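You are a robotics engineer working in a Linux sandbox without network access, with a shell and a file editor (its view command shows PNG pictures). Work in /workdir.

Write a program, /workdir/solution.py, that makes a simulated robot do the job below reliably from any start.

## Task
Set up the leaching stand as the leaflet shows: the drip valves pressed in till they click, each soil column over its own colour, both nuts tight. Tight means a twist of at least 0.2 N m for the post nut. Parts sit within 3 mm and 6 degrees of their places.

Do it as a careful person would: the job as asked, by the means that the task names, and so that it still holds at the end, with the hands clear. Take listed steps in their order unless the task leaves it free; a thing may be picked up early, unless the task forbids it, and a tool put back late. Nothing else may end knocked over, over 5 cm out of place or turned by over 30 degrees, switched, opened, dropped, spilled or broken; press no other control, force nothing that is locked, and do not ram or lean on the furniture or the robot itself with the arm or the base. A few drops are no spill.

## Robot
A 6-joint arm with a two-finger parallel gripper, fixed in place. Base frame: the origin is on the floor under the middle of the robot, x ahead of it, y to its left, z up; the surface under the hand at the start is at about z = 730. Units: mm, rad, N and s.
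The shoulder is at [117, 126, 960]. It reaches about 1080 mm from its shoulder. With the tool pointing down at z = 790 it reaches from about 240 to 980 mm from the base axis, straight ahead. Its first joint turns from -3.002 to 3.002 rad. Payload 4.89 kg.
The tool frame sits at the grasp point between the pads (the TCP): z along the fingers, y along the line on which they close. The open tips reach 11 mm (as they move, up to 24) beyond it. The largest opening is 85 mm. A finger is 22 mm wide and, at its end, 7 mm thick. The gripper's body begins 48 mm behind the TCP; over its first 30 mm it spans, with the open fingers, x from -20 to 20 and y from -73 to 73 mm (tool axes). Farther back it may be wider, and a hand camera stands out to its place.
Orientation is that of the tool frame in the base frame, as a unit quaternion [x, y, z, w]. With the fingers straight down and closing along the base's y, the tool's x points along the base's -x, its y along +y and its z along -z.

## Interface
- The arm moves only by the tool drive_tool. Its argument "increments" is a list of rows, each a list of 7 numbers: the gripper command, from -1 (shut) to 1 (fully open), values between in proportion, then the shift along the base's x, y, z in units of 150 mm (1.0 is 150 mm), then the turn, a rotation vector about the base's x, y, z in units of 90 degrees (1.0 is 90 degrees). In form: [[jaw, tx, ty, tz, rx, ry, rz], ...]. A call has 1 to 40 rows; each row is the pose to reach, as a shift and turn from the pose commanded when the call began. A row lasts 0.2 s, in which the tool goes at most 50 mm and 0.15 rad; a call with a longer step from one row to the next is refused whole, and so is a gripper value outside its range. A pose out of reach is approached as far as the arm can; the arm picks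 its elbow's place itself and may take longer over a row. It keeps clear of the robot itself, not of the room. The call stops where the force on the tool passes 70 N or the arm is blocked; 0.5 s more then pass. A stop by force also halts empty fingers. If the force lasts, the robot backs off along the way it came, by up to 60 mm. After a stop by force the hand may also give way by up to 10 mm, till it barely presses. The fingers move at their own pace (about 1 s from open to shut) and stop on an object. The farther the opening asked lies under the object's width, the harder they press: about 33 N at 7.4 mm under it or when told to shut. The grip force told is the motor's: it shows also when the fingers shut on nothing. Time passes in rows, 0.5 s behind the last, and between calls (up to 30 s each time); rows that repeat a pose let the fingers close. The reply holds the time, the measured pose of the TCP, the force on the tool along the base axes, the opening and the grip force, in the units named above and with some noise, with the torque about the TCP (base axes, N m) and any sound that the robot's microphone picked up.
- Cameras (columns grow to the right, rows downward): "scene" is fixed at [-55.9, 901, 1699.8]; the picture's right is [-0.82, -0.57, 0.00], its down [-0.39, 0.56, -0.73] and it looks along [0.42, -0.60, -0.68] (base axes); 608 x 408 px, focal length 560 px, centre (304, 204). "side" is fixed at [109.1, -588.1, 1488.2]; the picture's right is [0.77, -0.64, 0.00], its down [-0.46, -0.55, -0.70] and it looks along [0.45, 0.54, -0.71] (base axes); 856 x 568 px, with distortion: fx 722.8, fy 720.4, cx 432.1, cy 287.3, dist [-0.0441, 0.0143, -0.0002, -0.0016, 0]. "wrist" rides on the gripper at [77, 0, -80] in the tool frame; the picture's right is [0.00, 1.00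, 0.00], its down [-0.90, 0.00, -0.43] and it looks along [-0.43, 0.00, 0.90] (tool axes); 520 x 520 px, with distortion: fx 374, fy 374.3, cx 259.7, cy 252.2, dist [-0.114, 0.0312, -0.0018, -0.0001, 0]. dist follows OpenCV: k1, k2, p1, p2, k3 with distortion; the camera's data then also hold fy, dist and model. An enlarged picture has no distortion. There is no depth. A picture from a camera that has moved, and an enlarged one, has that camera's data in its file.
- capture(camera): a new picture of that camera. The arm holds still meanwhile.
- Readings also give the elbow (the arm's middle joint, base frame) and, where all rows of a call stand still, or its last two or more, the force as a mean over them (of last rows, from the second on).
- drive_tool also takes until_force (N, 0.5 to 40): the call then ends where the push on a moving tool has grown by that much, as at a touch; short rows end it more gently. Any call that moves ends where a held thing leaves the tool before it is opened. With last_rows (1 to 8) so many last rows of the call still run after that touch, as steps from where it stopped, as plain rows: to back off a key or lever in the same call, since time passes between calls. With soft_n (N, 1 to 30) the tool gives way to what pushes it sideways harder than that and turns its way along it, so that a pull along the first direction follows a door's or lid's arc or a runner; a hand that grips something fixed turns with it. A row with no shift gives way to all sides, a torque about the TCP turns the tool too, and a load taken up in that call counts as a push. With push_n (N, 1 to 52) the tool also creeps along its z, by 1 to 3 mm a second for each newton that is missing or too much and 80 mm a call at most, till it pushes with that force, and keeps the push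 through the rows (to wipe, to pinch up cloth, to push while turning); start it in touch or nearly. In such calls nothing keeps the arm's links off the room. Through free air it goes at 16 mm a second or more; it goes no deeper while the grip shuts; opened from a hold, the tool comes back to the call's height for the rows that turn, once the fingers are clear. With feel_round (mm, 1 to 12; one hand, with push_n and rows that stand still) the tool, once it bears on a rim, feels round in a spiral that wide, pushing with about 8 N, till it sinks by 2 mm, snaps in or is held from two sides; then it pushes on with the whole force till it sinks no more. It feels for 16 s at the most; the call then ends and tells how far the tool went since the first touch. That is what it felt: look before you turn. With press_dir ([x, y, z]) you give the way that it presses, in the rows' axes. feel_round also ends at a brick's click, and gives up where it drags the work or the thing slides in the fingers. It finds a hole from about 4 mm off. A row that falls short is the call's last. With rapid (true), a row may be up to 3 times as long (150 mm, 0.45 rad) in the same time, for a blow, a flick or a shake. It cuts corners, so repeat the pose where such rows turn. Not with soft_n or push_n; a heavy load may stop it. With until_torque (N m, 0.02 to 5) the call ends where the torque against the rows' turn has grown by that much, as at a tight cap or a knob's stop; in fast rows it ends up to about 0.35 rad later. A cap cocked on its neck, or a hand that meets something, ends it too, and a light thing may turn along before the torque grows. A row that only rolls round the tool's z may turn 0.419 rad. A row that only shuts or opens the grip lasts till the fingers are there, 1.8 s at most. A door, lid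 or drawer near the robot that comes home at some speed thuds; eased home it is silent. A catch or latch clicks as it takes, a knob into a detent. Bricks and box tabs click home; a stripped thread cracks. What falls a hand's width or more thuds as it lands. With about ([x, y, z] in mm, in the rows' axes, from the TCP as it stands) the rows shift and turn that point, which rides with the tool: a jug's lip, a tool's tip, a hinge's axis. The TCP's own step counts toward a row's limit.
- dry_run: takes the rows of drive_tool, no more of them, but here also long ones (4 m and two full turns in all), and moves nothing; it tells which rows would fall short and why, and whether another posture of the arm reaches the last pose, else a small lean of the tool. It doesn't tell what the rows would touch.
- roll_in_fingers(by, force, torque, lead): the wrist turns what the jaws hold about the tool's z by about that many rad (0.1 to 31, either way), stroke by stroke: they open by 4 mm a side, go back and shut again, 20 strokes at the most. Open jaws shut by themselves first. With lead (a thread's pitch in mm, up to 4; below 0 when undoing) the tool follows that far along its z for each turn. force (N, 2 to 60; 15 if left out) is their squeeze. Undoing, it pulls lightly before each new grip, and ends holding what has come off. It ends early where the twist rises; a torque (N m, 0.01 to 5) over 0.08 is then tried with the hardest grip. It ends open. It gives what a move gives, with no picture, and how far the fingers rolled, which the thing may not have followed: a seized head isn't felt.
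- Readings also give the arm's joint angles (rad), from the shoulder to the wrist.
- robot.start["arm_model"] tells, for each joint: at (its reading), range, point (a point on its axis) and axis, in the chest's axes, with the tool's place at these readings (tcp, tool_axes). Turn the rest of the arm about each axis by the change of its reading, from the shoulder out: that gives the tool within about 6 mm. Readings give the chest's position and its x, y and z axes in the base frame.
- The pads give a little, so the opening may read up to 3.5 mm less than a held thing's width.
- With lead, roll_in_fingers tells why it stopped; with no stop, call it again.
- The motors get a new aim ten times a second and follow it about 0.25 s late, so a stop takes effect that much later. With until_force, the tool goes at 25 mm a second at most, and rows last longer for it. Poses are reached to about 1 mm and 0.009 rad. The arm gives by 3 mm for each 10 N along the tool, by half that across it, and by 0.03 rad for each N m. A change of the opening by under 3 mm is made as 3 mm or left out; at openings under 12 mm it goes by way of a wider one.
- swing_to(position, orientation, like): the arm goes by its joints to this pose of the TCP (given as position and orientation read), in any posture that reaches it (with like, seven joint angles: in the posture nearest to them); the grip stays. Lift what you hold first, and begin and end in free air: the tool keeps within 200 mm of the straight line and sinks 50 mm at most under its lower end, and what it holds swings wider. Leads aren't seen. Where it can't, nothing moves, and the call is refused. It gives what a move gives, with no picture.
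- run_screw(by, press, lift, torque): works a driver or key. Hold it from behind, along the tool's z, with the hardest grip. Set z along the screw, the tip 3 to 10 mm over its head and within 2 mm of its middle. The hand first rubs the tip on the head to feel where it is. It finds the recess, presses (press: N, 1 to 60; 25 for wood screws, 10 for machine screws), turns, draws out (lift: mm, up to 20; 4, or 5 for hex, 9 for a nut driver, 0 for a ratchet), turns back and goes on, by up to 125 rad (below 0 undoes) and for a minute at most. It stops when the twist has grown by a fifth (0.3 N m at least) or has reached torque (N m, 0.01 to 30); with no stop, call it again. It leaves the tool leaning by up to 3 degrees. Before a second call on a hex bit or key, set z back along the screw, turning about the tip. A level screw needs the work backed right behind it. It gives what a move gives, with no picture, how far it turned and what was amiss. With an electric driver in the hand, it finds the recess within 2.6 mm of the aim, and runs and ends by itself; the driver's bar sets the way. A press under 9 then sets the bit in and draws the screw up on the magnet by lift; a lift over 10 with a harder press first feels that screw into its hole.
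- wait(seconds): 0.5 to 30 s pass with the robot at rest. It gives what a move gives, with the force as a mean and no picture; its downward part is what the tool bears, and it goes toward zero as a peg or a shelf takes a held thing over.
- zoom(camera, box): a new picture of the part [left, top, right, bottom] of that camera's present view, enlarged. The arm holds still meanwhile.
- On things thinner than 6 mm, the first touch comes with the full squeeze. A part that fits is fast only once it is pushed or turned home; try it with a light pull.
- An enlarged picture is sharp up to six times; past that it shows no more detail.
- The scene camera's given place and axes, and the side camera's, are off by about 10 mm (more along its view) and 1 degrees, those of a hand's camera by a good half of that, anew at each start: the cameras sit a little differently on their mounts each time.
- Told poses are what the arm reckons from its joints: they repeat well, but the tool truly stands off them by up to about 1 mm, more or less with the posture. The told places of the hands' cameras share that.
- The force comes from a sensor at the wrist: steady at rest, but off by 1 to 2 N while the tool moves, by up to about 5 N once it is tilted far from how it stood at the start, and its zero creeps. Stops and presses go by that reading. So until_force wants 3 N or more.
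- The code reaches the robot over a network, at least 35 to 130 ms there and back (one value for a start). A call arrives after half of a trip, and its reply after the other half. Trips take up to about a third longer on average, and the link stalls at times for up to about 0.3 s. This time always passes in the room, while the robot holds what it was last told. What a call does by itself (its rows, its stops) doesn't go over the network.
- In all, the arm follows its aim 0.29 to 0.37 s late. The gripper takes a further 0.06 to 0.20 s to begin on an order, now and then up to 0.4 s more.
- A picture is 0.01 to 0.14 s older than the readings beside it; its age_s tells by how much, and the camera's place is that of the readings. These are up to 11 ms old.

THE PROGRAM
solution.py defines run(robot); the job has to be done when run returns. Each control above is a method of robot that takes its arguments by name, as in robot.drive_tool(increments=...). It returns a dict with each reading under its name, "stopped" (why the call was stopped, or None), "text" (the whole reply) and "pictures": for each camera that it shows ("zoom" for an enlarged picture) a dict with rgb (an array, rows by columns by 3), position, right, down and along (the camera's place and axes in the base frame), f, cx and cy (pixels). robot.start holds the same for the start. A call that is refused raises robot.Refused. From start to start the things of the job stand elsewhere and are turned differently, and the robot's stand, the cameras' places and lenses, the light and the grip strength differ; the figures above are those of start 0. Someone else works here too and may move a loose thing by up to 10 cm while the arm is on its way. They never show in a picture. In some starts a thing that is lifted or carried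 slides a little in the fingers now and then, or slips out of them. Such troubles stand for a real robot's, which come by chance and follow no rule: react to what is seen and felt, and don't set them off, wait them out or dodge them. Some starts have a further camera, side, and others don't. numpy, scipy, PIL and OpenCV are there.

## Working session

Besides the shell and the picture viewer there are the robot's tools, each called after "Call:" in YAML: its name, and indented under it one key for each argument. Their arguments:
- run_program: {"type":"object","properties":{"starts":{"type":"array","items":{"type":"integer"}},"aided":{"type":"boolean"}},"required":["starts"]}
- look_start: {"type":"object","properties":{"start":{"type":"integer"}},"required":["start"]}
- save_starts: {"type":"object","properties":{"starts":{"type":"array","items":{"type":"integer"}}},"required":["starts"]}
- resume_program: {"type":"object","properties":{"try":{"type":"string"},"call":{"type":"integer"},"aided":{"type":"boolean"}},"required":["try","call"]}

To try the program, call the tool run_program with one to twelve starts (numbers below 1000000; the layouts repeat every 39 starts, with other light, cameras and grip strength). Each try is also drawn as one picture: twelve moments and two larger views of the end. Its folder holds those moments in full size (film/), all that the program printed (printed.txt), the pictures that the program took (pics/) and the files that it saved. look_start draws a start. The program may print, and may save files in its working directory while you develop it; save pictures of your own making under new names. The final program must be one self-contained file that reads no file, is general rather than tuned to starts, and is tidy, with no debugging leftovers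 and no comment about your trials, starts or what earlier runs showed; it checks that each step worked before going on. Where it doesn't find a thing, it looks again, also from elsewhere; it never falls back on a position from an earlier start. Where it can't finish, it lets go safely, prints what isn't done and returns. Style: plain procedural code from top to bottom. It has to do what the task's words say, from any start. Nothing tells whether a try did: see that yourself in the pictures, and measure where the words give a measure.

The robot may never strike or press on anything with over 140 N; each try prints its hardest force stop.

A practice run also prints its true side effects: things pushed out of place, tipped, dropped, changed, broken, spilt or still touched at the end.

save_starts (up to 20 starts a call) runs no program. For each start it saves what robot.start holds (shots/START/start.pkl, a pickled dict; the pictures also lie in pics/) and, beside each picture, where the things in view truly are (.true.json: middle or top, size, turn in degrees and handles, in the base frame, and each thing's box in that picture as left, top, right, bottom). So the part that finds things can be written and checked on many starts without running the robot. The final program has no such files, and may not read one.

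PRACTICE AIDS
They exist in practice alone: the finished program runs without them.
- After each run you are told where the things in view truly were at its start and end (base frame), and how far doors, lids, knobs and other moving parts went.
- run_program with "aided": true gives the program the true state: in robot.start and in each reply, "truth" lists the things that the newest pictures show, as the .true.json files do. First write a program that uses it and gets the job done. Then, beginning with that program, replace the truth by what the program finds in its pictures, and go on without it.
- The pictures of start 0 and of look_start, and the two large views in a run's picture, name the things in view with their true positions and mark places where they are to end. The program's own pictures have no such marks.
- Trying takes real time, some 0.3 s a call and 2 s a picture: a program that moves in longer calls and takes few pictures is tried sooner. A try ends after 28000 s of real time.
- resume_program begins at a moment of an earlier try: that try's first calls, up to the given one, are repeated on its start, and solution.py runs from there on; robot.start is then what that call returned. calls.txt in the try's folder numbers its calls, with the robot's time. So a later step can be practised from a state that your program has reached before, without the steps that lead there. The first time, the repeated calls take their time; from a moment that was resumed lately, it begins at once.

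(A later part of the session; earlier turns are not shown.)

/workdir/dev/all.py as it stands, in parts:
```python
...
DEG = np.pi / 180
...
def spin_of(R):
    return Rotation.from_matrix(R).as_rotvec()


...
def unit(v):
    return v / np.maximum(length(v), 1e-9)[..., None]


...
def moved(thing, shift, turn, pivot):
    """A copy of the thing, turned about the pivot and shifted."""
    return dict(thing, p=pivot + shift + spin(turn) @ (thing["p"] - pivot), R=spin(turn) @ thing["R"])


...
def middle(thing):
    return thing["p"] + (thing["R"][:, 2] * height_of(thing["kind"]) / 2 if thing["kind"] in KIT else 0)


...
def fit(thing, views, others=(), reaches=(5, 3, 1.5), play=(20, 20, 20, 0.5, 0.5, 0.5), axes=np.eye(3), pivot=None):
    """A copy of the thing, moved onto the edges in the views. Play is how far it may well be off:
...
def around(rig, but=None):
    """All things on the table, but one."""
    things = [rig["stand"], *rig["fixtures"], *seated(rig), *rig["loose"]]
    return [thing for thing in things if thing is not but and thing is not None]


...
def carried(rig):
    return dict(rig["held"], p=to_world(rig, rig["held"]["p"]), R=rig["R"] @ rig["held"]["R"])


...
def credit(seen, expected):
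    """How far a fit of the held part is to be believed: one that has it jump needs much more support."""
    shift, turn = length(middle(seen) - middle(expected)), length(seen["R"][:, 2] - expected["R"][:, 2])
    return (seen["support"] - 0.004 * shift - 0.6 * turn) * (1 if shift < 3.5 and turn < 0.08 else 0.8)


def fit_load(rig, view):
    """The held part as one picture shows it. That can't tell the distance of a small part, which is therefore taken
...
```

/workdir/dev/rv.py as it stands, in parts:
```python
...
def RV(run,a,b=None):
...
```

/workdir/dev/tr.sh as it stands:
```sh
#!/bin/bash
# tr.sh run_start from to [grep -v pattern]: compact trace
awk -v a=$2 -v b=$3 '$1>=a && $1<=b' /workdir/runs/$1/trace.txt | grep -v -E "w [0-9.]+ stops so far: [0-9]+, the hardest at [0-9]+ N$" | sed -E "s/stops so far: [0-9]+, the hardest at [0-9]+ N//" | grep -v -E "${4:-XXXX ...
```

```bash
cd /workdir/dev; cat > t25.py <<'EOF'
from rv import *
np.set_printoptions(precision=1,suppress=True,linewidth=200)
E={}
for run in sorted(glob.glob('/workdir/runs/%s_start*'%sys.argv[1])):
    name=os.path.basename(run)
    for n in [int(l.split()[0]) for l in open(run+'/trace.txt') if 'load d' in l]:
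        v=RV(name,n)[0]; r=v['rig']
        if 'bar' in r['held']['kind']: continue
        c=fit_load(r,v); sight=unit(middle(c)-v['eye']); A=np.column_stack([np.cross(r['R'][:,1],sight),r['R'][:,1],sight])
        f=fit(c,[v],around(r),(1.5,1,1),(3,2,5,0.003,0.04,0.003),A)
        d=(middle(f)-middle(c))@sight; rot=spin_of(f['R']@c['R'].T)@r['R'][:,1]/DEG
        sl=int(round(np.arctan2(r['held']['R'][0,2],-r['held']['R'][2,2])/DEG/15)*15) if abs(r['held']['R'][1,2])<.5 else 999
        E.setdefault((c['kind'],sl),[]).append((d,rot,f['support']))
for k in sorted(E):
    e=np.array(E[k]); print(k,len(e),'depth',np.percentile(e[:,0],[0,10,50,90,100]),'rot',np.percentile(e[:,1],[0,10,50,90,100]),'s %.2f %.2f'%(e[:,2].min(),np.median(e[:,2])))
EOF
time python t25.py 030
```

```text
('column', -90) 1 depth [1.6 1.6 1.6 1.6 1.6] rot [-0.1 -0.1 -0.1 -0.1 -0.1] s 0.62 0.62
('column', -60) 1 depth [1.3 1.3 1.3 1.3 1.3] rot [0.7 0.7 0.7 0.7 0.7] s 0.67 0.67
('column', 0) 79 depth [-0.4  1.1  2.2  3.1  3.9] rot [-0.3 -0.1  0.1  0.6  1. ] s 0.47 0.65
('column', 15) 13 depth [-0.3  0.3  2.5  5.2  6.3] rot [-2.4 -2.3 -0.6  0.3  0.5] s 0.33 0.46
('column', 60) 15 depth [-0.4  1.4  2.   2.8  3.4] rot [-1.1 -0.7 -0.1  0.   0.1] s 0.56 0.67
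('cup', -90) 1 depth [1. 1. 1. 1. 1.] rot [-0.6 -0.6 -0.6 -0.6 -0.6] s 0.55 0.55
('cup', 0) 75 depth [0.8 1.3 1.9 2.5 3.3] rot [-0.3 -0.1  0.1  0.2  0.5] s 0.51 0.63
('cup', 30) 3 depth [1.5 1.6 1.7 1.9 2. ] rot [-0. -0.  0.  0.  0.] s 0.69 0.69
('cup', 45) 12 depth [0.7 1.9 2.4 3.  3.2] rot [-0.4 -0.3  0.   0.2  0.2] s 0.64 0.71
('cup', 60) 6 depth [2.1 2.2 2.3 2.3 2.3] rot [-0.4 -0.3 -0.1  0.1  0.2] s 0.72 0.73
('cup', 999) 2 depth [0.9 1.  1.3 1.5 1.6] rot [-0. -0.  0.  0.  0.] s 0.62 0.65
('nut', -15) 3 depth [-2.7 -2.7 -2.7 -2.5 -2.5] rot [1.3 1.3 1.4 1.6 1.6] s 0.65 0.66
('nut', 0) 36 depth [-1.8 -1.5 -1.1 -0.8 -0.4] rot [-0.1  0.   0.5  1.   1.8] s 0.62 0.71
('nut', 15) 6 depth [-1.6 -1.4 -1.2 -1.  -0.9] rot [-0.6 -0.3  0.7  0.8  0.8] s 0.63 0.66
('nut', 30) 3 depth [-3.9 -3.8 -3.2 -2.8 -2.7] rot [-0.2 -0.2 -0.   0.   0. ] s 0.75 0.75
('valve', -90) 12 depth [0.7 0.8 1.3 2.  2.1] rot [-1.4 -1.3 -0.5  0.2  0.3] s 0.39 0.59
('valve', -45) 9 depth [1.5 1.8 2.  2.5 2.9] rot [-0.9 -0.   0.3  0.5  0.5] s 0.63 0.66
('valve', 60) 117 depth [-3.6 -0.9 -0.2  0.7  4.1] rot [-0.5 -0.3  0.   0.4  1.3] s 0.46 0.68
('valve', 90) 4 depth [0.7 0.7 1.3 1.8 1.9] rot [-0.2 -0.1  0.3  1.1  1.3] s 0.49 0.58
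('valve', 105) 3 depth [0.6 0.8 1.5 2.7 2.9] rot [-0.6 -0.6 -0.3  0.1  0.2] s 0.55 0.61
('valve', 999) 3 depth [-3.4 -2.9 -0.7  0.1  0.3] rot [-0. -0. -0.  0.  0.] s 0.70 0.74
('vial', -75) 1 depth [-0.9 -0.9 -0.9 -0.9 -0.9] rot [-1.1 -1.1 -1.1 -1.1 -1.1] s 0.45 0.45
('vial', -60) 3 depth [0.4 0.5 0.9 1.2 1.2] rot [0.2 0.2 0.3 0.6 0.7] s 0.55 0.56
('vial', 0) 87 depth [-0.5  0.2  1.   1.8  2.3] rot [-0.5 -0.3 -0.   0.2  0.4] s 0.44 0.58
('vial', 45) 12 depth [-0.7 -0.2  0.3  2.7  3.3] rot [-0.7 -0.3 -0.1  0.2  0.6] s 0.51 0.61
('vial', 60) 6 depth [0.1 0.2 0.7 1.6 1.6] rot [-0.1 -0.1  0.   0.2  0.3] s 0.69 0.71
('vial', 105) 1 depth [1.1 1.1 1.1 1.1 1.1] rot [-0.1 -0.1 -0.1 -0.1 -0.1] s 0.51 0.51
('vial', 120) 1 depth [-0.9 -0.9 -0.9 -0.9 -0.9] rot [-0.5 -0.5 -0.5 -0.5 -0.5] s 0.50 0.50
('vial', 999) 1 depth [0.8 0.8 0.8 0.8 0.8] rot [0. 0. 0. 0. 0.] s 0.58 0.58
real	3m31.748s
user	3m30.514s
sys	0m0.940s
```

```bash
cd /workdir; dev/tr.sh 030_start46 1150 1460 | cut -c1-150 | head -130
```

```text
1155 fit stand d [.3 0 0] rot [0 0 .1] s0.43
1155 fit_one column
1161 confirm <column [703.5 -243.7 771.9] ax[0 0 100] m0.56 s0.56 T[-.5 -.3 .1]>
1161 pick column {c0.2 p[703.5 -243.7 808.6] tilt0 o42}
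1171 pick -> True
1175 load d [.6 0 .6] rot -.0 s0.61 T[-.2 .2 .5]
1175 insert {c0.2 p[529.8 141.3 909.9] tilt0 o38}
1180 load d [.2 0 .1] rot .1 s0.62 T[-.3 -.5 -.3]
1186 . [529.8 141.1 909.8] F [1.1 -.3 0] w 23.1 stop
1188 . [529.9 141.1 909.8] F [1. -.4 -.1] w 23.1 stop
1188 lower short 2.7 [529.6 141.3 907.1]
1189 load d [.8 0 -.1] rot 1.3 s0.52 T[-1.5 -.6 .7]
1189 insert -> True
1191 finish_seat column -27.5
1198 seat column -27.5 [.3 -.1 -.5] tilt .5 s0.57 T[-.8 0 1.1]
1198 fit_one column
1204 confirm <column [685.1 -91.9 779.] ax[0 0 100] m0.60 s0.60 T[-.1 -.1 0]>
1204 pick column {c0.2 p[685.1 -91.9 815.6] tilt0 o42}
1211 pick -> True
1215 load d [.3 0 10.8] rot -.4 s0.62 T[-.1 -.5 .8]
1218 load d [-.1 0 -.1] rot -.0 s0.64 T[-.3 -.3 .6]
1218 insert {c0.2 p[483. 170.5 921.] tilt0 o38}
1223 load d [-.1 0 -.2] rot .2 s0.65 T[-.2 .3 0]
1229 . [482.9 170.7 920.5] F [1.3 -.5 .1] w 23.1 stop
1231 . [483. 170.7 920.5] F [1.4 -.7 -.4] w 23.1 stop
1231 lower short 2.7 [483.1 170.6 917.8]
1232 load d [.2 0 -.1] rot .3 s0.53 T[-.4 -.1 .8]
1232 insert -> True
1234 finish_seat column 27.5
1241 seat column 27.5 [-.8 -1.5 -.1] tilt 1.4 s0.59 T[0 .8 -.3]
1241 fit_one column
1247 confirm <column [443.5 -142.6 779.4] ax[0 0 100] m0.55 s0.55 T[-.5 -.4 -.4]>
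1247 pick column {c0.2 p[443.5 -142.6 816.1] tilt0 o42}
1255 pick -> True
1259 load d [-.4 0 -.2] rot -.4 s0.66 T[0 .3 0]
1259 insert {c0.2 p[576.2 112.1 910] tilt0 o38}
1261 load d [-.1 0 -.1] rot .1 s0.63 T[-.1 .3 .1]
1264 . [575.3 112.2 910.4] F [1.4 -.5 .3] w 24.1 stop
1266 . [575.3 112.2 910.3] F [1.5 -.9 0] w 24.1 stop
1266 lower short 3.4 [575.6 112.1 906.9]
1267 load d [0 0 0] rot -.0 s0.63 T[.6 .1 .2]
1267 insert -> True
1269 finish_seat column -82.5
1277 seat column -82.5 [-1.4 -1.1 -.2] tilt 1.3 s0.59 T[.6 .5 -.2]
1277 fit_one column
1283 confirm <column [411.3 -95.7 779.7] ax[0 0 100] m0.56 s0.56 T[-.3 -.3 -.7]>
1283 pick column {c0.3 p[414.2 -95.7 818.4] tilt14 o42}
1290 pick -> True
1294 load d [-.2 0 15.3] rot -1.2 s0.52 T[3.4 1.2 -7.8]
1297 load d [.3 0 .3] rot .0 s0.58 T[2.9 1.4 -7.6]
1297 insert {c0.2 p[443.9 205.6 926.3] tilt16 o38}
1299 load d [-.1 0 -.1] rot .1 s0.55 T[3.2 1.5 -7.9]
1301 . [443.8 205.7 969.2] F [1.1 -1. -.5] w 23.1 stop
1303 . [443.9 205.7 969.2] F [1.3 -1. -.1] w 23.1 stop
1303 lower short 46.0 [443.2 206. 923.2]
1304 . [441.4 205.6 934.3] F [.7 -1.4 3.3] w 23.1 the tool went since the first touch: [-2.5, .0, -34.8] | stopped in row 3: it sank and bears again, 
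1305 . [441.4 205.6 934.3] F [1.3 -1.2 -.3] w 23.1 stop
1307 . [441.4 205.6 934.3] F [1. -1.2 -.2] w 23.1 stop
1307 lower short 11.1 [441.4 205.6 923.2]
1307 insert -> False
1308 relocate_stand 
1322 fit stand d [0 0 0] rot [0 0 0] s0.48
1326 load d [.6 0 1.1] rot .0 s0.50 T[1.3 1.3 -7.9]
1326 insert {c0.2 p[443.3 207.2 927.1] tilt16 o38}
1328 load d [4.1 0 -.3] rot 4.9 s0.73 T[3.5 4.2 -9.1]
1333 . [442.6 206.1 970.1] F [1.1 -.7 -.1] w 23.1 stop
1335 . [442.6 206.1 970.1] F [1.4 -.7 -.2] w 23.1 stop
1335 lower short 46.6 [442.7 206.3 923.5]
1336 . [442.3 205.6 968.9] F [1.1 -1.2 7.] w 23.1 the tool went since the first touch: [-.4, -.4, -1.3]
1337 . [442.8 205.5 968.8] F [1.4 -1.2 -.2] w 23.1 stop
1339 . [442.5 205.7 968.9] F [1.5 -.9 0] w 23.1 stop
1339 lower short 45.4 [442.3 205.6 923.5]
1339 insert -> False
1344 load d [-2.2 0 -.7] rot -1.8 s0.67 T[2.9 2.9 -7.5]
1344 insert {c0.2 p[442.4 206.2 926.1] tilt12 o38}
1349 load d [-.1 0 -.1] rot -.0 s0.69 T[2.5 3.6 -7.6]
1354 . [442.4 205.5 968.7] F [1.2 -.6 -.5] w 23.1 stop
1356 . [442.5 205.5 968.7] F [1.2 -.7 -.8] w 23.1 stop
1356 lower short 45.8 [441.9 205.8 922.9]
1357 . [442.9 205.4 967.5] F [1.1 -1.4 7.] w 23.1 the tool went since the first touch: [.4, -.2, -1.5]
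1358 . [442.7 205.6 967.4] F [1.6 -1.2 -.5] w 23.1 stop
1360 . [442.8 205.6 967.4] F [1.7 -.9 -.6] w 23.1 stop
1360 lower short 44.5 [442.9 205.4 922.9]
1360 insert -> False
1361 relocate_stand 
1375 fit stand d [-.2 0 0] rot [0 0 0] s0.47
1379 load d [-1.8 0 -.4] rot -1.6 s0.68 T[2.4 2.2 -6.4]
1379 insert {c0.2 p[442.8 204.9 925.9] tilt14 o38}
1381 load d [.2 0 .2] rot .0 s0.71 T[2.7 2.6 -6.3]
1385 . [442.6 204.9 967.] F [1.3 -.5 -.9] w 23.1 stop
1387 . [442.6 204.9 967.] F [1.2 -.4 -.5] w 23.1 stop
1387 lower short 44.1 [442.7 204.8 922.9]
1388 . [442.4 203.1 932.3] F [.4 -.8 3.4] w 23.1 the tool went since the first touch: [.0, -1.7, -34.9] | stopped in row 3: it sank and bears again, o
1389 . [442.4 203.1 932.3] F [1.4 -.6 -.1] w 23.1 stop
1391 . [442.4 203.1 932.3] F [1.3 -.7 -.2] w 23.1 stop
1391 lower short 9.4 [442.4 203.1 922.9]
1391 insert -> False
1392 put_down 
1396 load d [.4 0 -.3] rot .8 s0.69 T[3. 2.1 -6.3]
1401 . [417.9 -92.4 838.3] F [.9 -.6 -.7] w 23.1 stop
1403 . [417.9 -92.5 838.3] F [.8 -.6 -.5] w 23.1 stop
1403 lower short 14.2 [417.1 -91.8 824.1]
1405 fit_one column
1412 confirm <column [414.8 -94.1 779.6] ax[0 0 100] m0.59 s0.59 T[.2 .1 .4]>
1412 pick column {c0.3 p[416.6 -94.4 816.3] tilt0 o42}
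1422 pick -> True
1426 load d [.2 0 .4] rot -.2 s0.64 T[-.6 .2 .2]
1426 insert {c0.2 p[436.9 198.5 910.6] tilt0 o38}
1430 load d [.1 0 .1] rot .0 s0.60 T[-.5 -.5 .7]
1433 . [436.8 198.2 910.6] F [1.3 -.7 .4] w 24.1 stop
1435 . [436.8 198.2 910.6] F [1.3 -.5 .4] w 24.1 stop
1435 lower short 2.8 [436.7 198.2 907.8]
1436 load d [0 0 0] rot .0 s0.60 T[-.5 -.1 .7]
1436 insert -> True
1438 finish_seat column 82.5
1445 seat column 82.5 [-.8 -1.6 -.2] tilt 1.5 s0.59 T[-.5 .5 -.2]
1445 relocate_stand 
1457 fit stand d [.1 .1 0] rot [0 0 0] s0.44
1457 fit_one cup
```

```bash
cd /workdir; for s in 41 45 47 49 51 62 63; do echo == $s; grep -E "push|> False|FAILED|EMPTY|survey|LOST|thud" runs/030_start$s/trace.txt | sed -E 's/ +/ /g' | cut -c1-130 | head -22; tail -1 runs/030_start$s/printed.txt; done
```

```text
== 41
 30 42 survey 
calls 1138 sim 2438.0 real 3487 cpu 302 None
== 45
 30 43 survey 
 994 2237 TRAVEL FAILED [ 631.3 -267. 923.3] [607.6 -1. 907.7] 59.91544777097073
1213 2714 shift_aside -> False
1213 2714 push <cup [ 788.8 -183.6 747.8] ax[100 -6 0] m0.73 s0.73 T[ 0.2 -0.4 0.2]> {c-0.6 p[ 752.7 -160.4 769.3] tilt0 o41}
calls 1306 sim 2966.2 real 4103 cpu 513 None
== 47
 31 44 survey 
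1047 2346 . [ 688.4 212.9 1016.7] F [-0.9 -0.1 -1.4] w 0.0 heard: thud | stopped in row 12: the held thing left the tool; the comm
1047 2346 TRAVEL FAILED [ 688.4 212.9 1016.7] [625.7 261.8 766.7] 30.072684123113078
calls 1278 sim 2775.0 real 3941 cpu 472 None
== 49
 31 43 survey 
calls 1171 sim 2429.4 real 3370 cpu 289 None
== 51
 31 41 survey 
 233 355 confirm LOST <vial [658.3 361.4 765.7] ax[ 0 0 100] m0.66 s0.66 T->
 233 355 pick -> False
calls 1219 sim 2563.7 real 3641 cpu 373 None
== 62
 30 42 survey 
 580 1008 shift_aside -> False
calls 1242 sim 2632.4 real 3679 cpu 382 None
== 63
 31 45 survey 
 627 1259 shift_aside -> False
 627 1259 push <valve [ 681.7 -228.9 749. ] ax[-66 -75 0] m0.65 s0.65 T[ 0.3 -0.1 -1. ]> {c7.0 p[ 646.5 -210.4 764.6] tilt0 o41}
calls 1238 sim 2818.9 real 3877 cpu 461 None
```

```bash
cd /workdir/dev; cat > t26.py <<'EOF'
from rv import *
np.set_printoptions(precision=1,suppress=True,linewidth=200)
v=RV('030_start46',1294)[0]; rig=v['rig']; part=carried(rig); things=around(rig)
for z in (0,4,8,12,16,20,24,28):
    o=[]
    for turn in (0,-.04,.04,-.14,.14):
        f=fit(moved(part, z * rig["R"][:, 2], turn * rig["R"][:, 1], rig["p"]), [v], things, (4, 2.5, 1.5, 1),(3, 2, 4, 0.003, 0.001 + abs(turn), 0.003), rig["R"])
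        o.append('%s %.1f s%.2f c%.2f'%(((middle(f)-middle(part))@rig['R'])[::2],spin_of(f['R']@part['R'].T)@rig['R'][:,1]/DEG,f['support'],credit(f,part)))
    print(z,' | '.join(o))
EOF
python t26.py; C=3 S=0.8 python rv.py 030_start46 1294 1297 1344
```

```text
0 [ 0.3 -1.2] 0.0 s0.24 c0.23 | [-0.5 -1.1] -4.6 s0.31 c0.25 | [ 0.3 -0.2] 3.7 s0.24 c0.20 | [-4.9 -2.3] -9.1 s0.24 c0.10 | [6.2 1.9] 10.4 s0.23 c0.07
4 [-0.3  8.9] -0.0 s0.29 c0.20 | [-1.1  0.2] -4.6 s0.31 c0.20 | [0.5 6.6] 0.4 s0.24 c0.17 | [-4.   4.6] -8.4 s0.26 c0.12 | [4. 5.] 8.6 s0.23 c0.09
8 [-1.4 12.4] -0.0 s0.31 c0.21 | [-0.8 11.2] -1.3 s0.35 c0.23 | [-0.2  9.7] -0.9 s0.33 c0.23 | [-4.4  7.6] -6.5 s0.33 c0.18 | [4.8 7.6] 5.2 s0.19 c0.08
12 [-6.  22.4] -0.0 s0.50 c0.32 | [-5.4 20.1] -1.6 s0.50 c0.32 | [-5.7 20.8] -1.2 s0.52 c0.34 | [-8.  15.4] -7.7 s0.46 c0.25 | [ 0.8 20.1] 5.7 s0.45 c0.25
16 [-6.4 22.9] -0.0 s0.52 c0.34 | [-6.1 21.3] -1.3 s0.53 c0.34 | [-1.2 21.2] 4.3 s0.44 c0.25 | [-8.1 17.5] -9.3 s0.48 c0.24 | [ 0.6 20.4] 5.8 s0.45 c0.25
20 [-4.1 22.5] -0.0 s0.33 c0.19 | [-6.4 21.9] -1.2 s0.56 c0.36 | [ 0.1 21. ] 5.8 s0.46 c0.25 | [-4.9 18.6] -4.2 s0.46 c0.27 | [ 0.4 20.8] 5.9 s0.46 c0.25
24 [-0.1 25.2] 0.0 s0.24 c0.11 | [-4.6 24.7] -5.9 s0.29 c0.11 | [-0.8 27.4] 2.7 s0.31 c0.13 | [-5.7 18.8] -13.6 s0.37 c0.12 | [ 4.1 25.4] 10.8 s0.23 c0.01
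28 [-1.3 28.7] -0.0 s0.24 c0.10 | [-2.1 28.2] -2.4 s0.21 c0.06 | [-0.6 27.9] 1.8 s0.28 c0.12 | [-4.7 27. ] -7.7 s0.29 c0.08 | [ 5.6 28.6] 6.9 s0.19 c-0.00
```

View /workdir/pics/m.png

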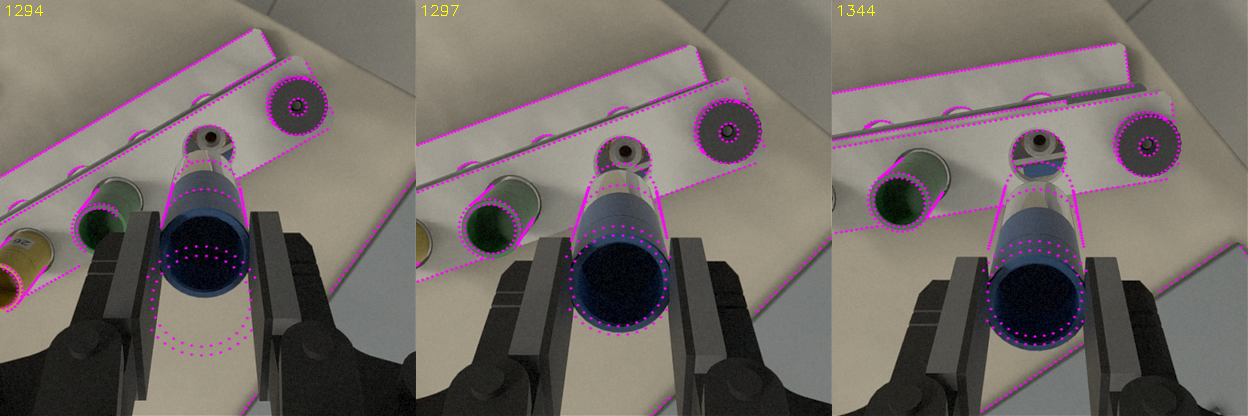

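```bash
cd /workdir; dev/tr.sh 030_start45 975 1060 | cut -c1-150 | head -50; dev/tr.sh 030_start47 1030 1110 | cut -c1-150 | head -40; cat dev/ed.py
```

```text
981 confirm <column [594.7 -469. 741.5] ax[-12 -99 -2] m0.65 s0.65 T[-.7 0 .5]>
981 pick column {c1.2 p[590.5 -503.2 758.] tilt31 o42}
988 fit column d [0 1.8 0] rot [0 0 -.3] s0.62
992 pick -> True
994 . [631.3 -267. 923.3] F [.1 -.9 -.5] w .0 stopped in row 8: the held thing left the tool; the commanded pose is now the measured one
994 TRAVEL FAILED [631.3 -267. 923.3] [607.6 -1. 907.7] 59.91544777097073
995 search_near [631.4 -267.1 924.3]
1007 new <column [587.2 -289.7 748.2] ax[13 99 1] m0.56 s0.60 T[-.2 -1.3 1.8]>
1007 missing {} cpu 5
1007 fit_one column
1013 confirm <column [587.2 -290.2 750] ax[13 99 0] m0.65 s0.65 T[-.2 -.8 0]>
1013 make_room column 
1013 shift_aside column 
1013 pick column {c1.3 p[585.9 -300.6 765.] tilt0 o42}
1020 pick -> True
1020 put_down 
1024 load d [-.2 0 -.2] rot .8 s0.62 T[-.8 .3 -.3]
1028 . [585.3 283.8 765.4] F [.1 .4 1.2] w 23.7 stop
1030 . [585.3 283.8 765.4] F [0 .7 1.2] w 23.7 stop
1030 lower short 8.8 [584.9 283.9 756.6]
1032 shift_aside -> True
1032 fit_one column
1039 confirm <column [596. 280.2 750.2] ax[94 -33 -1] m0.60 s0.60 T[-1. -.2 -.2]>
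1039 pick column {c1.2 p[622.7 270.9 767.1] tilt30 o42}
1049 pick -> True
1053 load d [.4 0 .2] rot .9 s0.66 T[-.8 0 -1.5]
1053 insert {c1.8 p[607.7 -1. 901.7] tilt58 o38}
1055 load d [0 0 0] rot -.0 s0.71 T[0 -.1 -.6]
1058 . [607.9 -.8 902.6] F [-.3 1.5 .7] w 23.0 stop
1060 . [607.9 -.7 902.6] F [-.6 1.8 .4] w 23.0 stop
1060 lower short 3.9 [607.8 -.9 898.7]
1033 confirm <column [907.3 -297.4 741.7] ax[100 -4 0] m0.59 s0.59 T[.7 -.6 .3]>
1033 make_room column 
1033 shift_aside column 
1033 pick column {c1.9 p[881.3 -296.4 759.] tilt29 o35}
1044 pick -> True
1044 put_down 
1047 . [688.4 212.9 1016.7] F [-.9 -.1 -1.4] w .0 heard: thud | stopped in row 12: the held thing left the tool; the commanded pose is now the measure
1047 TRAVEL FAILED [688.4 212.9 1016.7] [625.7 261.8 766.7] 30.072684123113078
1048 search_near [688.2 212.9 1018.]
1060 new <column [690.6 136.9 739.9] ax[-98 -22 -3] m0.42 s0.57 T[-.6 .1 2.1]>
1060 missing {} cpu 6
1060 shift_aside -> True
1060 fit_one column
1066 confirm <column [689.1 137.3 741.5] ax[-98 -21 3] m0.60 s0.60 T[.9 -.3 .5]>
1066 pick column {c1.1 p[656.2 130.1 759.6] tilt28 o42}
1073 pick -> True
1077 load d [-.6 0 -.4] rot -1.1 s0.71 T[.2 .2 -.2]
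1077 insert {c1.9 p[596.2 -77. 908.] tilt60 o38}
1083 load d [-.2 0 -.1] rot -.1 s0.73 T[-.2 -.1 .2]
1087 . [596.6 -77.2 908.3] F [-1.4 -.2 1.1] w 24.0 stop
1089 . [596.5 -77.4 908.3] F [-1.2 -.2 1.2] w 24.0 stop
1089 lower short 3.3 [596.7 -77.3 905.]
1090 load d [.2 0 .2] rot -.0 s0.59 T[.5 -.5 .3]
1090 insert -> True
1092 finish_seat column 82.5
1101 seat column 82.5 [1.4 -1.4 -.4] tilt .9 s0.60 T[-.1 .2 0]
1101 relocate_stand 
def sub(f,a,b,n=1):
    s=open(f).read(); assert s.count(a)>=1,(f,a); open(f,'w').write(s.replace(a,b) if n==0 else s.replace(a,b,n))
def cut(f,a,b,new):
    s=open(f).read(); i=s.index(a); j=s.index(b,i) if b else len(s); open(f,'w').write(s[:i]+new+s[j:])
```

```bash
cd /workdir; cat src/a_shapes.py src/e_reach.py
```

```text
"""Sets up the soil leaching stand: vials, valve bar, drip valves, guide bar, nuts, columns, cups.

Everything is found with the wrist camera, by fitting the outlines of known shapes to picture edges.
A thing is a dict with its kind, its place p and its axes R; lengths are in mm, angles in rad.
"""
from functools import lru_cache
from itertools import product

import cv2
import numpy as np
from numpy.lib.stride_tricks import sliding_window_view
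from scipy.spatial.transform import Rotation

# ---------------------------------------------------------------- geometry

X, Y, Z = np.eye(3)
DOWN = np.diag([-1.0, 1.0, -1.0])
DEG = np.pi / 180


def spin(vector):
    return cv2.Rodrigues(np.asarray(vector, float))[0]


def spin_of(R):
    return Rotation.from_matrix(R).as_rotvec()


def length(v):
    return np.sqrt(np.einsum("...k,...k", v, v))


def unit(v):
    return v / np.maximum(length(v), 1e-9)[..., None]


def axes_along(axis):
    """Axes whose z is the given direction and whose y is level."""
    axis = unit(np.asarray(axis, float))
    side = unit(np.cross(Z, axis)) if abs(axis[2]) < 0.99999 else Y
    return np.column_stack([np.cross(side, axis), side, axis])


def tilt_of(R):
    return np.arccos(np.clip(R[2, 2], -1, 1))


def thing_at(kind, p, R=np.eye(3)):
    return {"kind": kind, "shape": SHAPES[kind], "p": np.array(p, float), "R": np.array(R, float)}


def moved(thing, shift, turn, pivot):
    """A copy of the thing, turned about the pivot and shifted."""
    return dict(thing, p=pivot + shift + spin(turn) @ (thing["p"] - pivot), R=spin(turn) @ thing["R"])


def to_world(thing, points):
    return np.asarray(points, float) @ thing["R"].T + thing["p"]


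def to_local(thing, points):
    return (np.asarray(points, float) - thing["p"]) @ thing["R"]


# ---------------------------------------------------------------- shapes

def rectangle(x0, x1, y0, y1, z, corner=0.0):
    return [(x0 + corner, y, z, x1 - corner, y, z) for y in (y0, y1)] + \
           [(x, y0 + corner, z, x, y1 - corner, z) for x in (x0, x1)]


def circle(x, y, r, z, step):
    angle = np.linspace(0, 2 * np.pi, max(12, int(2 * np.pi * r / step)), endpoint=False)
    out = np.column_stack([np.cos(angle), np.sin(angle), 0 * angle])
    return out * r + (x, y, z), np.cross(Z, out)


def make_shape(rods=(), boxes=(), bores=(), rings=(), sunk=(), lines=(), tints=(), step=2.5):
    """Upright rods (x, y, r, z0, z1) and boxes (x0, x1, y0, y1, z0, z1) less their bores, with their visible edges:
    rings (x, y, r, z), rings sunk under a chamfer and lines (from, to), and coloured spots (x, y, z, tint)."""
    edges = [(np.zeros((0, 3)), np.zeros((0, 3)))] + [circle(*ring, min(step, 2.5)) for ring in sunk]
    sunk_count = sum(len(points) for points, _ in edges)
    edges += [circle(*ring, min(step, 2.5)) for ring in rings]
    for a, b in np.reshape(lines, (-1, 2, 3)):
        count = max(2, int(length(b - a) / step))
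        edges.append((a + np.outer((np.arange(count) + 0.5) / count, b - a), np.tile(unit(b - a), (count, 1))))
    flanks = [(x, y, z, r, side) for x, y, r, z0, z1 in rods for side in (-1, 1)
              for z in np.linspace(z0 + 1.6, z1 - 1.6, max(2, int((z1 - z0) / min(step, 2.5))))]
    return {"rods": np.reshape(rods, (-1, 5)).astype(float), "boxes": np.reshape(boxes, (-1, 3, 2)).astype(float),
            "points": np.vstack([e[0] for e in edges]), "tangents": np.vstack([e[1] for e in edges]),
            "bores": np.reshape(bores, (-1, 5)), "flanks": np.reshape(flanks, (-1, 5)), "sunk": sunk_count,
            "spots": np.reshape([t[:3] for t in tints], (-1, 3)).astype(float), "tints": [t[3] for t in tints]}


def turned_shape(steps, rings, tints=()):
    """A round part, standing on its origin, from steps (r, z0, z1), rings (r, z) and tinted rings (r, z, tint)."""
    return make_shape(rods=[(0, 0, *s) for s in steps], rings=[(0, 0, *r) for r in rings], step=2.0,
                      tints=[(*spot, tint) for r, z, tint in tints for spot in circle(0, 0, r, z, 20)[0][::2]])


# ---------------------------------------------------------------- the arm, the hand and the room that they need

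ARM_BASE = np.array([60.0, 0.0, 960.0])
UPPER_ARM, FOREARM, WRIST_ASIDE, WRIST_LINK, WRIST_CAP, HAND_LENGTH = 425.0, 392.0, 134.0, 100.0, 35.0, 242.0
JOINT_RANGES = np.array([(-2.0, 2.0), (-1.2, 1.8), (0.3, 2.72), (-0.9, 4.55), (0.35, 2.8), (-2.97, 2.97)])
CAMERA_PLACE = np.array([77.0, 0.0, -80.0])
CAMERA_AXES = np.array([[0, 1, 0], [-0.9027, 0, -0.4303], [-0.4303, 0, 0.9027]]).T
GROUND_CORNER, GROUND_SIZE = np.array([100, -800]), np.array([1200, 1600])
MARGINS = (1, 2, 4, 8, 16, 64)
ROOMY, WIDE, ARM_WIDE = 3, 4, 5


def posture(p, R):
    """For tool poses: the joint angles, their least margin to the ends of their ranges, and points along the arm."""
    p, R = np.reshape(p, (-1, 3)), np.reshape(R, (-1, 3, 3))
    tool_x, tool_z = R[..., 0], R[..., 2]
    wrist = p - HAND_LENGTH * tool_z - ARM_BASE
    base = np.arctan2(wrist[:, 1], wrist[:, 0]) - np.arcsin(WRIST_ASIDE / np.maximum(length(wrist[:, :2]), 135))
    ahead = np.column_stack([np.cos(base), np.sin(base), 0 * base])
    aside = np.cross(Z, ahead)
    pitch = np.arctan2(-(tool_z * ahead).sum(1), -tool_z[:, 2])
    link = np.cos(pitch)[:, None] * ahead - np.outer(np.sin(pitch), Z)
    knuckle = wrist - WRIST_LINK * link
    out, up = (knuckle * ahead).sum(1), knuckle[:, 2]
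    bend = np.arccos(((out ** 2 + up ** 2 - UPPER_ARM ** 2 - FOREARM ** 2) / (2 * UPPER_ARM * FOREARM)).clip(-1, 1))
    lift = np.arctan2(out, up) - np.arctan2(FOREARM * np.sin(bend), UPPER_ARM + FOREARM * np.cos(bend))
    swing = np.arccos((tool_z * aside).sum(1).clip(-1, 1))
    roll = np.arctan2((tool_x * np.cross(link, tool_z)).sum(1), -(tool_x * link).sum(1))
    joints = np.column_stack([base, lift, bend, lift + bend - pitch, swing, roll])
    margin = np.minimum(joints - JOINT_RANGES[:, 0], JOINT_RANGES[:, 1] - joints).min(1)
    elbow = UPPER_ARM * (np.sin(lift)[:, None] * ahead + np.outer(np.cos(lift), Z))
    chain = [elbow, knuckle - WRIST_ASIDE * aside, knuckle, wrist]
    points = [a + share * (b - a) for a, b in zip(chain, chain[1:]) for share in (0.5, 0.75, 1.0)]
    return joints, margin, np.stack(points + [knuckle - WRIST_CAP * link], 1) + ARM_BASE


def tool_poses(joints):
    """The tool's places and axes for rows of joint angles."""
    base, lift, bend, wrist, swing, roll = joints.T[..., None]
    ahead = np.cos(base) * X + np.sin(base) * Y
    aside = np.cross(Z, ahead)
    link = np.cos(lift + bend - wrist) * ahead - np.sin(lift + bend - wrist) * Z
    tool_z = np.cos(swing) * aside + np.sin(swing) * np.cross(aside, link)
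    tool_x = np.sin(roll) * np.cross(link, tool_z) - np.cos(roll) * link
    p = ARM_BASE + WRIST_ASIDE * aside + WRIST_LINK * link + HAND_LENGTH * tool_z
    for size, angle in ((UPPER_ARM, lift), (FOREARM, lift + bend)):
        p = p + size * (np.sin(angle) * ahead + np.cos(angle) * Z)
    return p, np.stack([tool_x, np.cross(tool_z, tool_x), tool_z], -1)


def tool_tilt(R):
    return np.arccos((-R[..., 2, 2]).clip(-1, 1))


def strain(p, R, headroom):
    """A cost of tool poses for leaning and for nearing the arm's limits, there and so far above."""
    margin = np.minimum(posture(p, R)[1], posture(p + headroom * Z, R)[1])
    cost = (tool_tilt(R) / (45 * DEG)) ** 2 + np.maximum(0.25 - margin, 0) * 4
    return np.where(margin > 0.06, cost, np.inf)


def tip_reach(width):
    """How far the fingertips reach beyond the grasp point at this opening."""
    return np.sqrt(57.5 ** 2 - (width / 2 - 5.7) ** 2) - 33


def finger_boxes(width):
    """The pads, their backs, the knuckles and the links at this opening, in the tool's axes."""
    half, tip = width / 2, tip_reach(width)
    boxes = [(11, half, half + 7.5, tip - 38, tip), (8, half + 7, half + 13.5, tip - 42, tip - 6),
             (14.5, half + 2, half + 30, tip - 60, tip - 41), (19.5, 0, 55 + half / 3, -105, min(tip - 58, -44))]
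    return np.reshape([(-x, x, *sorted((side * y0, side * y1)), z0, z1)
                       for x, y0, y1, z0, z1 in boxes for side in (-1, 1)], (-1, 3, 2))


@lru_cache(None)
def hand_points(opening, shut):
    """Points all over the hand and the room that its pads sweep as they shut to the given width.
    The fourth column is the first of the margins that suits a point's spacing."""
    boxes = finger_boxes(opening)
    boxes[:2, 2, 1] = tip_reach(shut)
    boxes[0, 1, 1], boxes[1, 1, 0] = -shut / 2, shut / 2
    fine = np.vstack([lattice(box, step) for box, step in zip(boxes, (5.5, 5.5, 7.5, 7.5))])
    body = [(-32, 32, -40, 40, -105, -78), (-55, -28, -24, 24, -125, -82), (69, 97, -14, 14, -109, -79),
            (40, 70, -12, 12, -126, -98)]
    coarse = np.vstack([lattice(box, 15) for box in [*boxes[4:], *np.reshape(body, (-1, 3, 2))]]
                       + [circle(0, 0, 39 if z > -170 else 45, z, 15)[0] for z in range(-220, -100, 15)])
    return np.vstack([np.insert(fine, 3, 0, 1), np.insert(coarse, 3, ROOMY, 1)])


@lru_cache(80)
def tops_of(kind, place, axes):
    """The cells of the ground under a thing, and the height of its top over each."""
    thing = thing_at(kind, place, np.reshape(axes, (3, 3)))
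    corners = to_world(thing, skin(kind))[:, :2] - GROUND_CORNER
    low, high = np.clip([corners.min(0) - 2, corners.max(0) + 3], 0, GROUND_SIZE).astype(int)
    cells = np.mgrid[low[0]:high[0], low[1]:high[1]].reshape(2, -1)
    starts = to_local(thing, np.insert(cells.T + GROUND_CORNER, 2, 0, 1))
    enter, leave = crossings(thing["shape"], starts, thing["R"][2:], 0)
    return tuple(cells), np.where(enter < leave, leave, 0).max(1)


def relief(things, floor=TABLE):
    """Maps of the height of what is highest over each mm of the table, widened by each of the margins."""
    maps = np.full((len(MARGINS), *GROUND_SIZE), floor, np.float32)
    for thing in things:
        cells, tops = tops_of(thing["kind"], tuple(thing["p"]), tuple(thing["R"].flat))
        maps[-1][cells] = np.maximum(maps[-1][cells], tops)
    for level, more in enumerate(np.diff([0, *MARGINS])):
        form = cv2.MORPH_RECT if level == ARM_WIDE else cv2.MORPH_ELLIPSE
        maps[level] = cv2.dilate(maps[level - 1], cv2.getStructuringElement(form, (2 * more + 1, 2 * more + 1)))
    return maps


def height_over(maps, level, points):
    cells = (points[..., :2] - (GROUND_CORNER - 0.5)).astype(int).clip(0, GROUND_SIZE - 1)
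    return points[..., 2] - maps[level, cells[..., 0], cells[..., 1]]


def air_under(p, R, hand, maps, level):
    """For tool poses: how far the hand could sink before it meets the map of the given margin, or the arm its map."""
    points = hand[:, :3] @ R.transpose(0, 2, 1) + p[:, None]
    gaps = height_over(maps, np.maximum(level, hand[:, 3].astype(int)), points) - hand[:, 3]
    return np.minimum(gaps.min(1), height_over(maps, ARM_WIDE, posture(p, R)[2]).min(1) - MARGINS[ARM_WIDE])


def crowding(p, R, hand, maps):
    """A cost of tool poses for coming near things, there or on the way straight down to them,
    and for things that hide the fingertips from the camera."""
    costs, free, tips = np.full(len(p), np.inf), np.arange(len(p)), hand[hand[:, 2] > 5]
    for points, level, cost in ((tips, 0, np.inf), (hand, 0, 4), (hand, 1, 2), (hand, 2, 0.6), (hand, 3, 0)):
        free = free[air_under(p[free], R[free], points, maps, level) > 1.0]
        costs[free] = cost
    sight = np.linspace(20 * Z, CAMERA_PLACE, 10)[3:-1] @ R.transpose(0, 2, 1) + p[:, None]
    return costs + 0.8 * (height_over(maps, ROOMY, sight).min(1) < 0)
```

```bash
cd /workdir; python - <<'EOF'
import glob,re
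for f in sorted(glob.glob('runs/0*_start*/trace.txt')):
    pick=''; n=0; ev=[]
    for l in open(f):
        if re.search(r' pick +<',l): pick=re.sub(r' +',' ',l.strip()); n+=1
        if 'left the tool' in l: print(f[5:16],'DROP pick#%d'%n,re.sub(r'm0.*>','',pick)[:130],'|',re.sub(r' +',' ',l.strip())[:40])
        m=re.search(r'load d \[(.*?)\] rot (\S+)',l)
        if m and 'bar' not in pick and sum(float(x)**2 for x in m.group(1).split())>9 and f>'runs/019': print(f[5:16],'slide pick#%d'%n,re.sub(r'm0.*>','',pick)[:130],'|',m.group(0))
EOF
```

```text
018_start16 DROP pick#10 696 1117 pick <valve bar [587.7 452.7 751.1] ax[ 0 0 100]  {c0.3 p[587.7 452.6 765.8] tilt0 o47} | 706 1138 . [588.1 453.4 862.1] F [ 0. -0
018_start16 DROP pick#19 1402 2284 pick <valve bar [588.2 455.9 751.6] ax[ 0 1 100]  {c0.9 p[588.2 456.1 766.3] tilt0 o47} | 1463 2387 . [590.5 452.3 863.8] F [ 0.8 
018_start20 DROP pick#1 121 176 pick <vial [546.4 289.9 765.3] ax[ 0 0 100]  {c0.2 p[546.4 289.9 790.5] tilt0 o48} | 133 203 . [519.1 73.9 890.9] F [0.3 0.1 
018_start21 DROP pick#11 745 1232 pick <valve bar [746.3 427.7 751.5] ax[ 0 0 100]  {c0.1 p[746.2 427.6 768.6] tilt0 o54} | 752 1249 . [745.8 427.2 863.4] F [ 0.5 0
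019_start0/ slide pick#8 424 804 pick <valve [ 708.1 -286.2 740.5] ax[ 93 -35 -11]  {c2.5 p[ 720.6 -290.8 758.5] tilt36 o31} | load d [-2.4  0.   4. ] rot -0.1
019_start0/ slide pick#11 602 1230 pick <valve [363.1 117.1 740.3] ax[-75 -66 0]  {c0.8 p[362.3 116.4 759.4] tilt15 o38} | load d [-1.6  0.   3.3] rot 2.3
019_start0/ slide pick#13 742 1569 pick <valve [ 600.9 -280.3 747.6] ax[48 88 -1]  {c1.3 p[ 606.3 -270.3 766.8] tilt30 o38} | load d [-3.3  0.   4. ] rot -3.5
019_start0/ slide pick#13 742 1569 pick <valve [ 600.9 -280.3 747.6] ax[48 88 -1]  {c1.3 p[ 606.3 -270.3 766.8] tilt30 o38} | load d [ 2.1  0.  -3.4] rot 8.5
019_start0/ slide pick#17 977 2297 pick <column [ 526. -317. 779.5] ax[ 0 0 100]  {c0.2 p[ 524.2 -317. 816.2] tilt0 o42} | load d [-1.6  0.   3.4] rot 0.3
019_start0/ slide pick#20 1102 2541 pick <column [ 704.3 -154.5 771.6] ax[ 0 0 100]  {c0.2 p[ 706.1 -154.5 808.2] tilt0 o42} | load d [-2.   0.   2.4] rot -0.0
019_start1/ slide pick#7 355 632 pick <valve [ 587.2 -373.8 748.5] ax[-98 -19 -3]  {c1.3 p[ 575.7 -376.1 767.6] tilt31 o38} | load d [-3.2  0.   4.4] rot -2.7
019_start1/ slide pick#8 414 755 pick <valve [ 536. -273.3 748.7] ax[90 44 -1]  {c1.7 p[ 548.4 -267.2 768. ] tilt30 o38} | load d [-2.7  0.   4.2] rot -1.5
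019_start1/ slide pick#9 472 869 pick <valve [ 441.2 -206.6 747.9] ax[10 99 -1]  {c0.6 p[ 441.5 -203.5 765. ] tilt0 o38} | load d [-1.5  0.   3. ] rot -1.9
019_start1/ slide pick#10 499 980 pick <valve [622.1 235.9 745.8] ax[94 34 2]  {c3.2 p[635.3 240.8 766.1] tilt43 o38} | load d [-0.8  0.   2.9] rot 0.7
019_start1/ slide pick#17 865 2115 pick <column [ 390.4 -238.8 771.6] ax[ 0 0 100]  {c0.2 p[ 388.6 -238.8 808.3] tilt0 o42} | load d [-1.7  0.   4.1] rot -0.6
019_start1/ slide pick#18 907 2196 pick <column [ 708.9 -188.9 771.5] ax[ 0 0 100]  {c0.2 p[ 710.7 -188.9 808.1] tilt0 o42} | load d [-2.2  0.   2.9] rot 0.5
019_start1/ slide pick#19 947 2274 pick <column [627.2 234.4 749.3] ax[40 92 3]  {c2.4 p[642.5 269.7 763. ] tilt58 o42} | load d [-1.6  0.   3. ] rot 2.3
019_start14 slide pick#8 393 738 pick <valve [598.1 314.8 749.4] ax[48 88 -1]  {c1.3 p[603.5 324.9 768.7] tilt30 o38} | load d [-1.2  0.   3.3] rot 1.9
019_start14 slide pick#8 393 738 pick <valve [598.1 314.8 749.4] ax[48 88 -1]  {c1.3 p[603.5 324.9 768.7] tilt30 o38} | load d [-3.  0.  3.] rot -7.4
019_start14 DROP pick#8 393 738 pick <valve [598.1 314.8 749.4] ax[48 88 -1]  {c1.3 p[603.5 324.9 768.7] tilt30 o38} | 420 809 . [613.3 114.3 911.8] F [-0.2 -0
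019_start14 DROP pick#10 551 1182 pick <valve [596.7 314.7 747.8] ax[29 96 -1]  {c1.3 p[600. 325.7 767. ] tilt30 o38} | 562 1216 . [600.2 325.5 883.2] F [-0.3 -
019_start14 slide pick#11 582 1246 pick <valve [700.3 320.3 748.1] ax[26 97 -2]  {c1.3 p[703.3 331.5 767.2] tilt31 o38} | load d [-5.2  0.   5. ] rot -6.3
019_start16 slide pick#7 350 691 pick <valve [556.7 355.3 747.8] ax[23 97 0]  {c1.3 p[559.2 366.3 767.1] tilt30 o38} | load d [-2.6  0.   2.7] rot -0.2
019_start16 slide pick#11 556 1232 pick <valve [657.5 237.5 739.8] ax[94 33 -1]  {c1.3 p[668.2 241.2 759.1] tilt30 o38} | load d [-2.1  0.   2.3] rot 0.3
019_start16 slide pick#12 627 1405 pick <column [ 757. -116.8 770.9] ax[ 0 0 100]  {c1.1 p[ 744.6 -116.8 809.8] tilt29 o42} | load d [-2.7  0.   1.4] rot -2.9
019_start20 slide pick#6 313 567 pick <valve [ 489.8 -373.9 740. ] ax[-94 34 1]  {c1.2 p[ 479.3 -370.2 759.4] tilt29 o38} | load d [-0.6  0.   3.8] rot 9.9
019_start20 slide pick#7 407 764 pick <valve [ 466.2 -277.6 747.9] ax[ -1 -100 -1]  {c4.7 p[ 462.2 -291.5 769. ] tilt32 o27} | load d [-1.7  0.   2.8] rot -0.3
019_start20 slide pick#9 496 987 pick <valve [557.4 348.1 748.1] ax[22 98 -1]  {c1.3 p[559.9 359.2 767.4] tilt30 o38} | load d [-2.3  0.   2.3] rot -0.5
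019_start20 slide pick#10 555 1101 pick <valve [ 621.4 -213.2 747.8] ax[ 84 -54 0]  {c1.2 p[ 624. -214.9 765. ] tilt0 o38} | load d [-2.3  0.   2.8] rot -1.2
019_start20 DROP pick#14 761 1725 pick <nut [ 707.9 -199.2 741.1] ax[70 3 71]  {c0.6 p[ 721.1 -198.7 758.4] tilt29 o44} | 770 1750 . [ 721.2 -198.3 867.9] F [0.8 
019_start6/ slide pick#7 349 686 pick <valve [610.8 262.8 747.9] ax[ 93 -37 -1]  {c1.3 p[621.3 258.6 767.2] tilt30 o38} | load d [-4.5  0.   5.1] rot -6.3
019_start6/ slide pick#7 349 686 pick <valve [610.8 262.8 747.9] ax[ 93 -37 -1]  {c1.3 p[621.3 258.6 767.2] tilt30 o38} | load d [-3.8  0.   2.4] rot 11.7
019_start6/ slide pick#7 349 686 pick <valve [610.8 262.8 747.9] ax[ 93 -37 -1]  {c1.3 p[621.3 258.6 767.2] tilt30 o38} | load d [ 7.   0.  -6.8] rot 4.5
019_start6/ slide pick#10 511 1091 pick <valve [607.3 258.3 748. ] ax[ 93 -38 -1]  {c1.3 p[617.8 254. 767.3] tilt30 o38} | load d [-2.   0.   2.4] rot -1.5
019_start6/ slide pick#12 629 1400 pick <valve [608.8 263.3 748.1] ax[ 93 -37 -1]  {c1.3 p[619.5 259. 767.4] tilt30 o38} | load d [-4.4  0.   3.9] rot -7.2
019_start6/ DROP pick#12 629 1400 pick <valve [608.8 263.3 748.1] ax[ 93 -37 -1]  {c1.3 p[619.5 259. 767.4] tilt30 o38} | 658 1466 . [634.5 7.2 912.8] F [ 2. -1.7
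019_start6/ slide pick#14 810 1861 pick <valve [ 663. -291.1 747.5] ax[63 78 -1]  {c3.3 p[ 670.1 -282.2 766.8] tilt30 o38} | load d [-2.   0.   2.7] rot -0.4
021_start16 DROP pick#13 612 1306 pick <column [ 733.7 -219.2 779.2] ax[ 0 0 100]  {c1.2 p[ 721.3 -219.2 812.1] tilt29 o42} | 622 1389 . [632.4 297.7 904.9] F [-2.2 -
021_start21 slide pick#21 1039 2315 pick <column [ 968.2 -184.9 771.7] ax[ 0 0 100]  {c0.3 p[ 960.7 -186.2 810.3] tilt14 o42} | load d [0.7 0.  3.6] rot 3.6
021_start5/ slide pick#19 897 2183 pick <column [539.8 382.1 750.1] ax[-57 82 -1]  {c2.1 p[518.4 412.9 765.5] tilt45 o42} | load d [0.6 0.  8.5] rot 8.3
030_start45 DROP pick#19 981 2204 pick <column [ 594.7 -469. 741.5] ax[-12 -99 -2]  {c1.2 p[ 590.5 -503.2 758. ] tilt31 o42} | 994 2237 . [ 631.3 -267. 923.3] F [ 0.1 
030_start46 slide pick#13 617 1275 pick <valve [521.4 412.4 747.7] ax[11 99 -1]  {c1.7 p[522.9 426.1 767. ] tilt30 o38} | load d [ 0.5  0.  -4.3] rot 2.5
030_start46 slide pick#22 1204 2774 pick <column [685.1 -91.9 779. ] ax[ 0 0 100]  {c0.2 p[685.1 -91.9 815.6] tilt0 o42} | load d [ 0.3  0.  10.8] rot -0.4
030_start46 slide pick#24 1283 2927 pick <column [411.3 -95.7 779.7] ax[ 0 0 100]  {c0.3 p[414.2 -95.7 818.4] tilt14 o42} | load d [-0.2  0.  15.3] rot -1.2
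030_start46 slide pick#24 1283 2927 pick <column [411.3 -95.7 779.7] ax[ 0 0 100]  {c0.3 p[414.2 -95.7 818.4] tilt14 o42} | load d [ 4.1  0.  -0.3] rot 4.9
030_start47 DROP pick#20 1033 2259 pick <column [ 907.3 -297.4 741.7] ax[100 -4 0]  {c1.9 p[ 881.3 -296.4 759. ] tilt29 o35} | 1047 2346 . [ 688.4 212.9 1016.7] F [-0.
```

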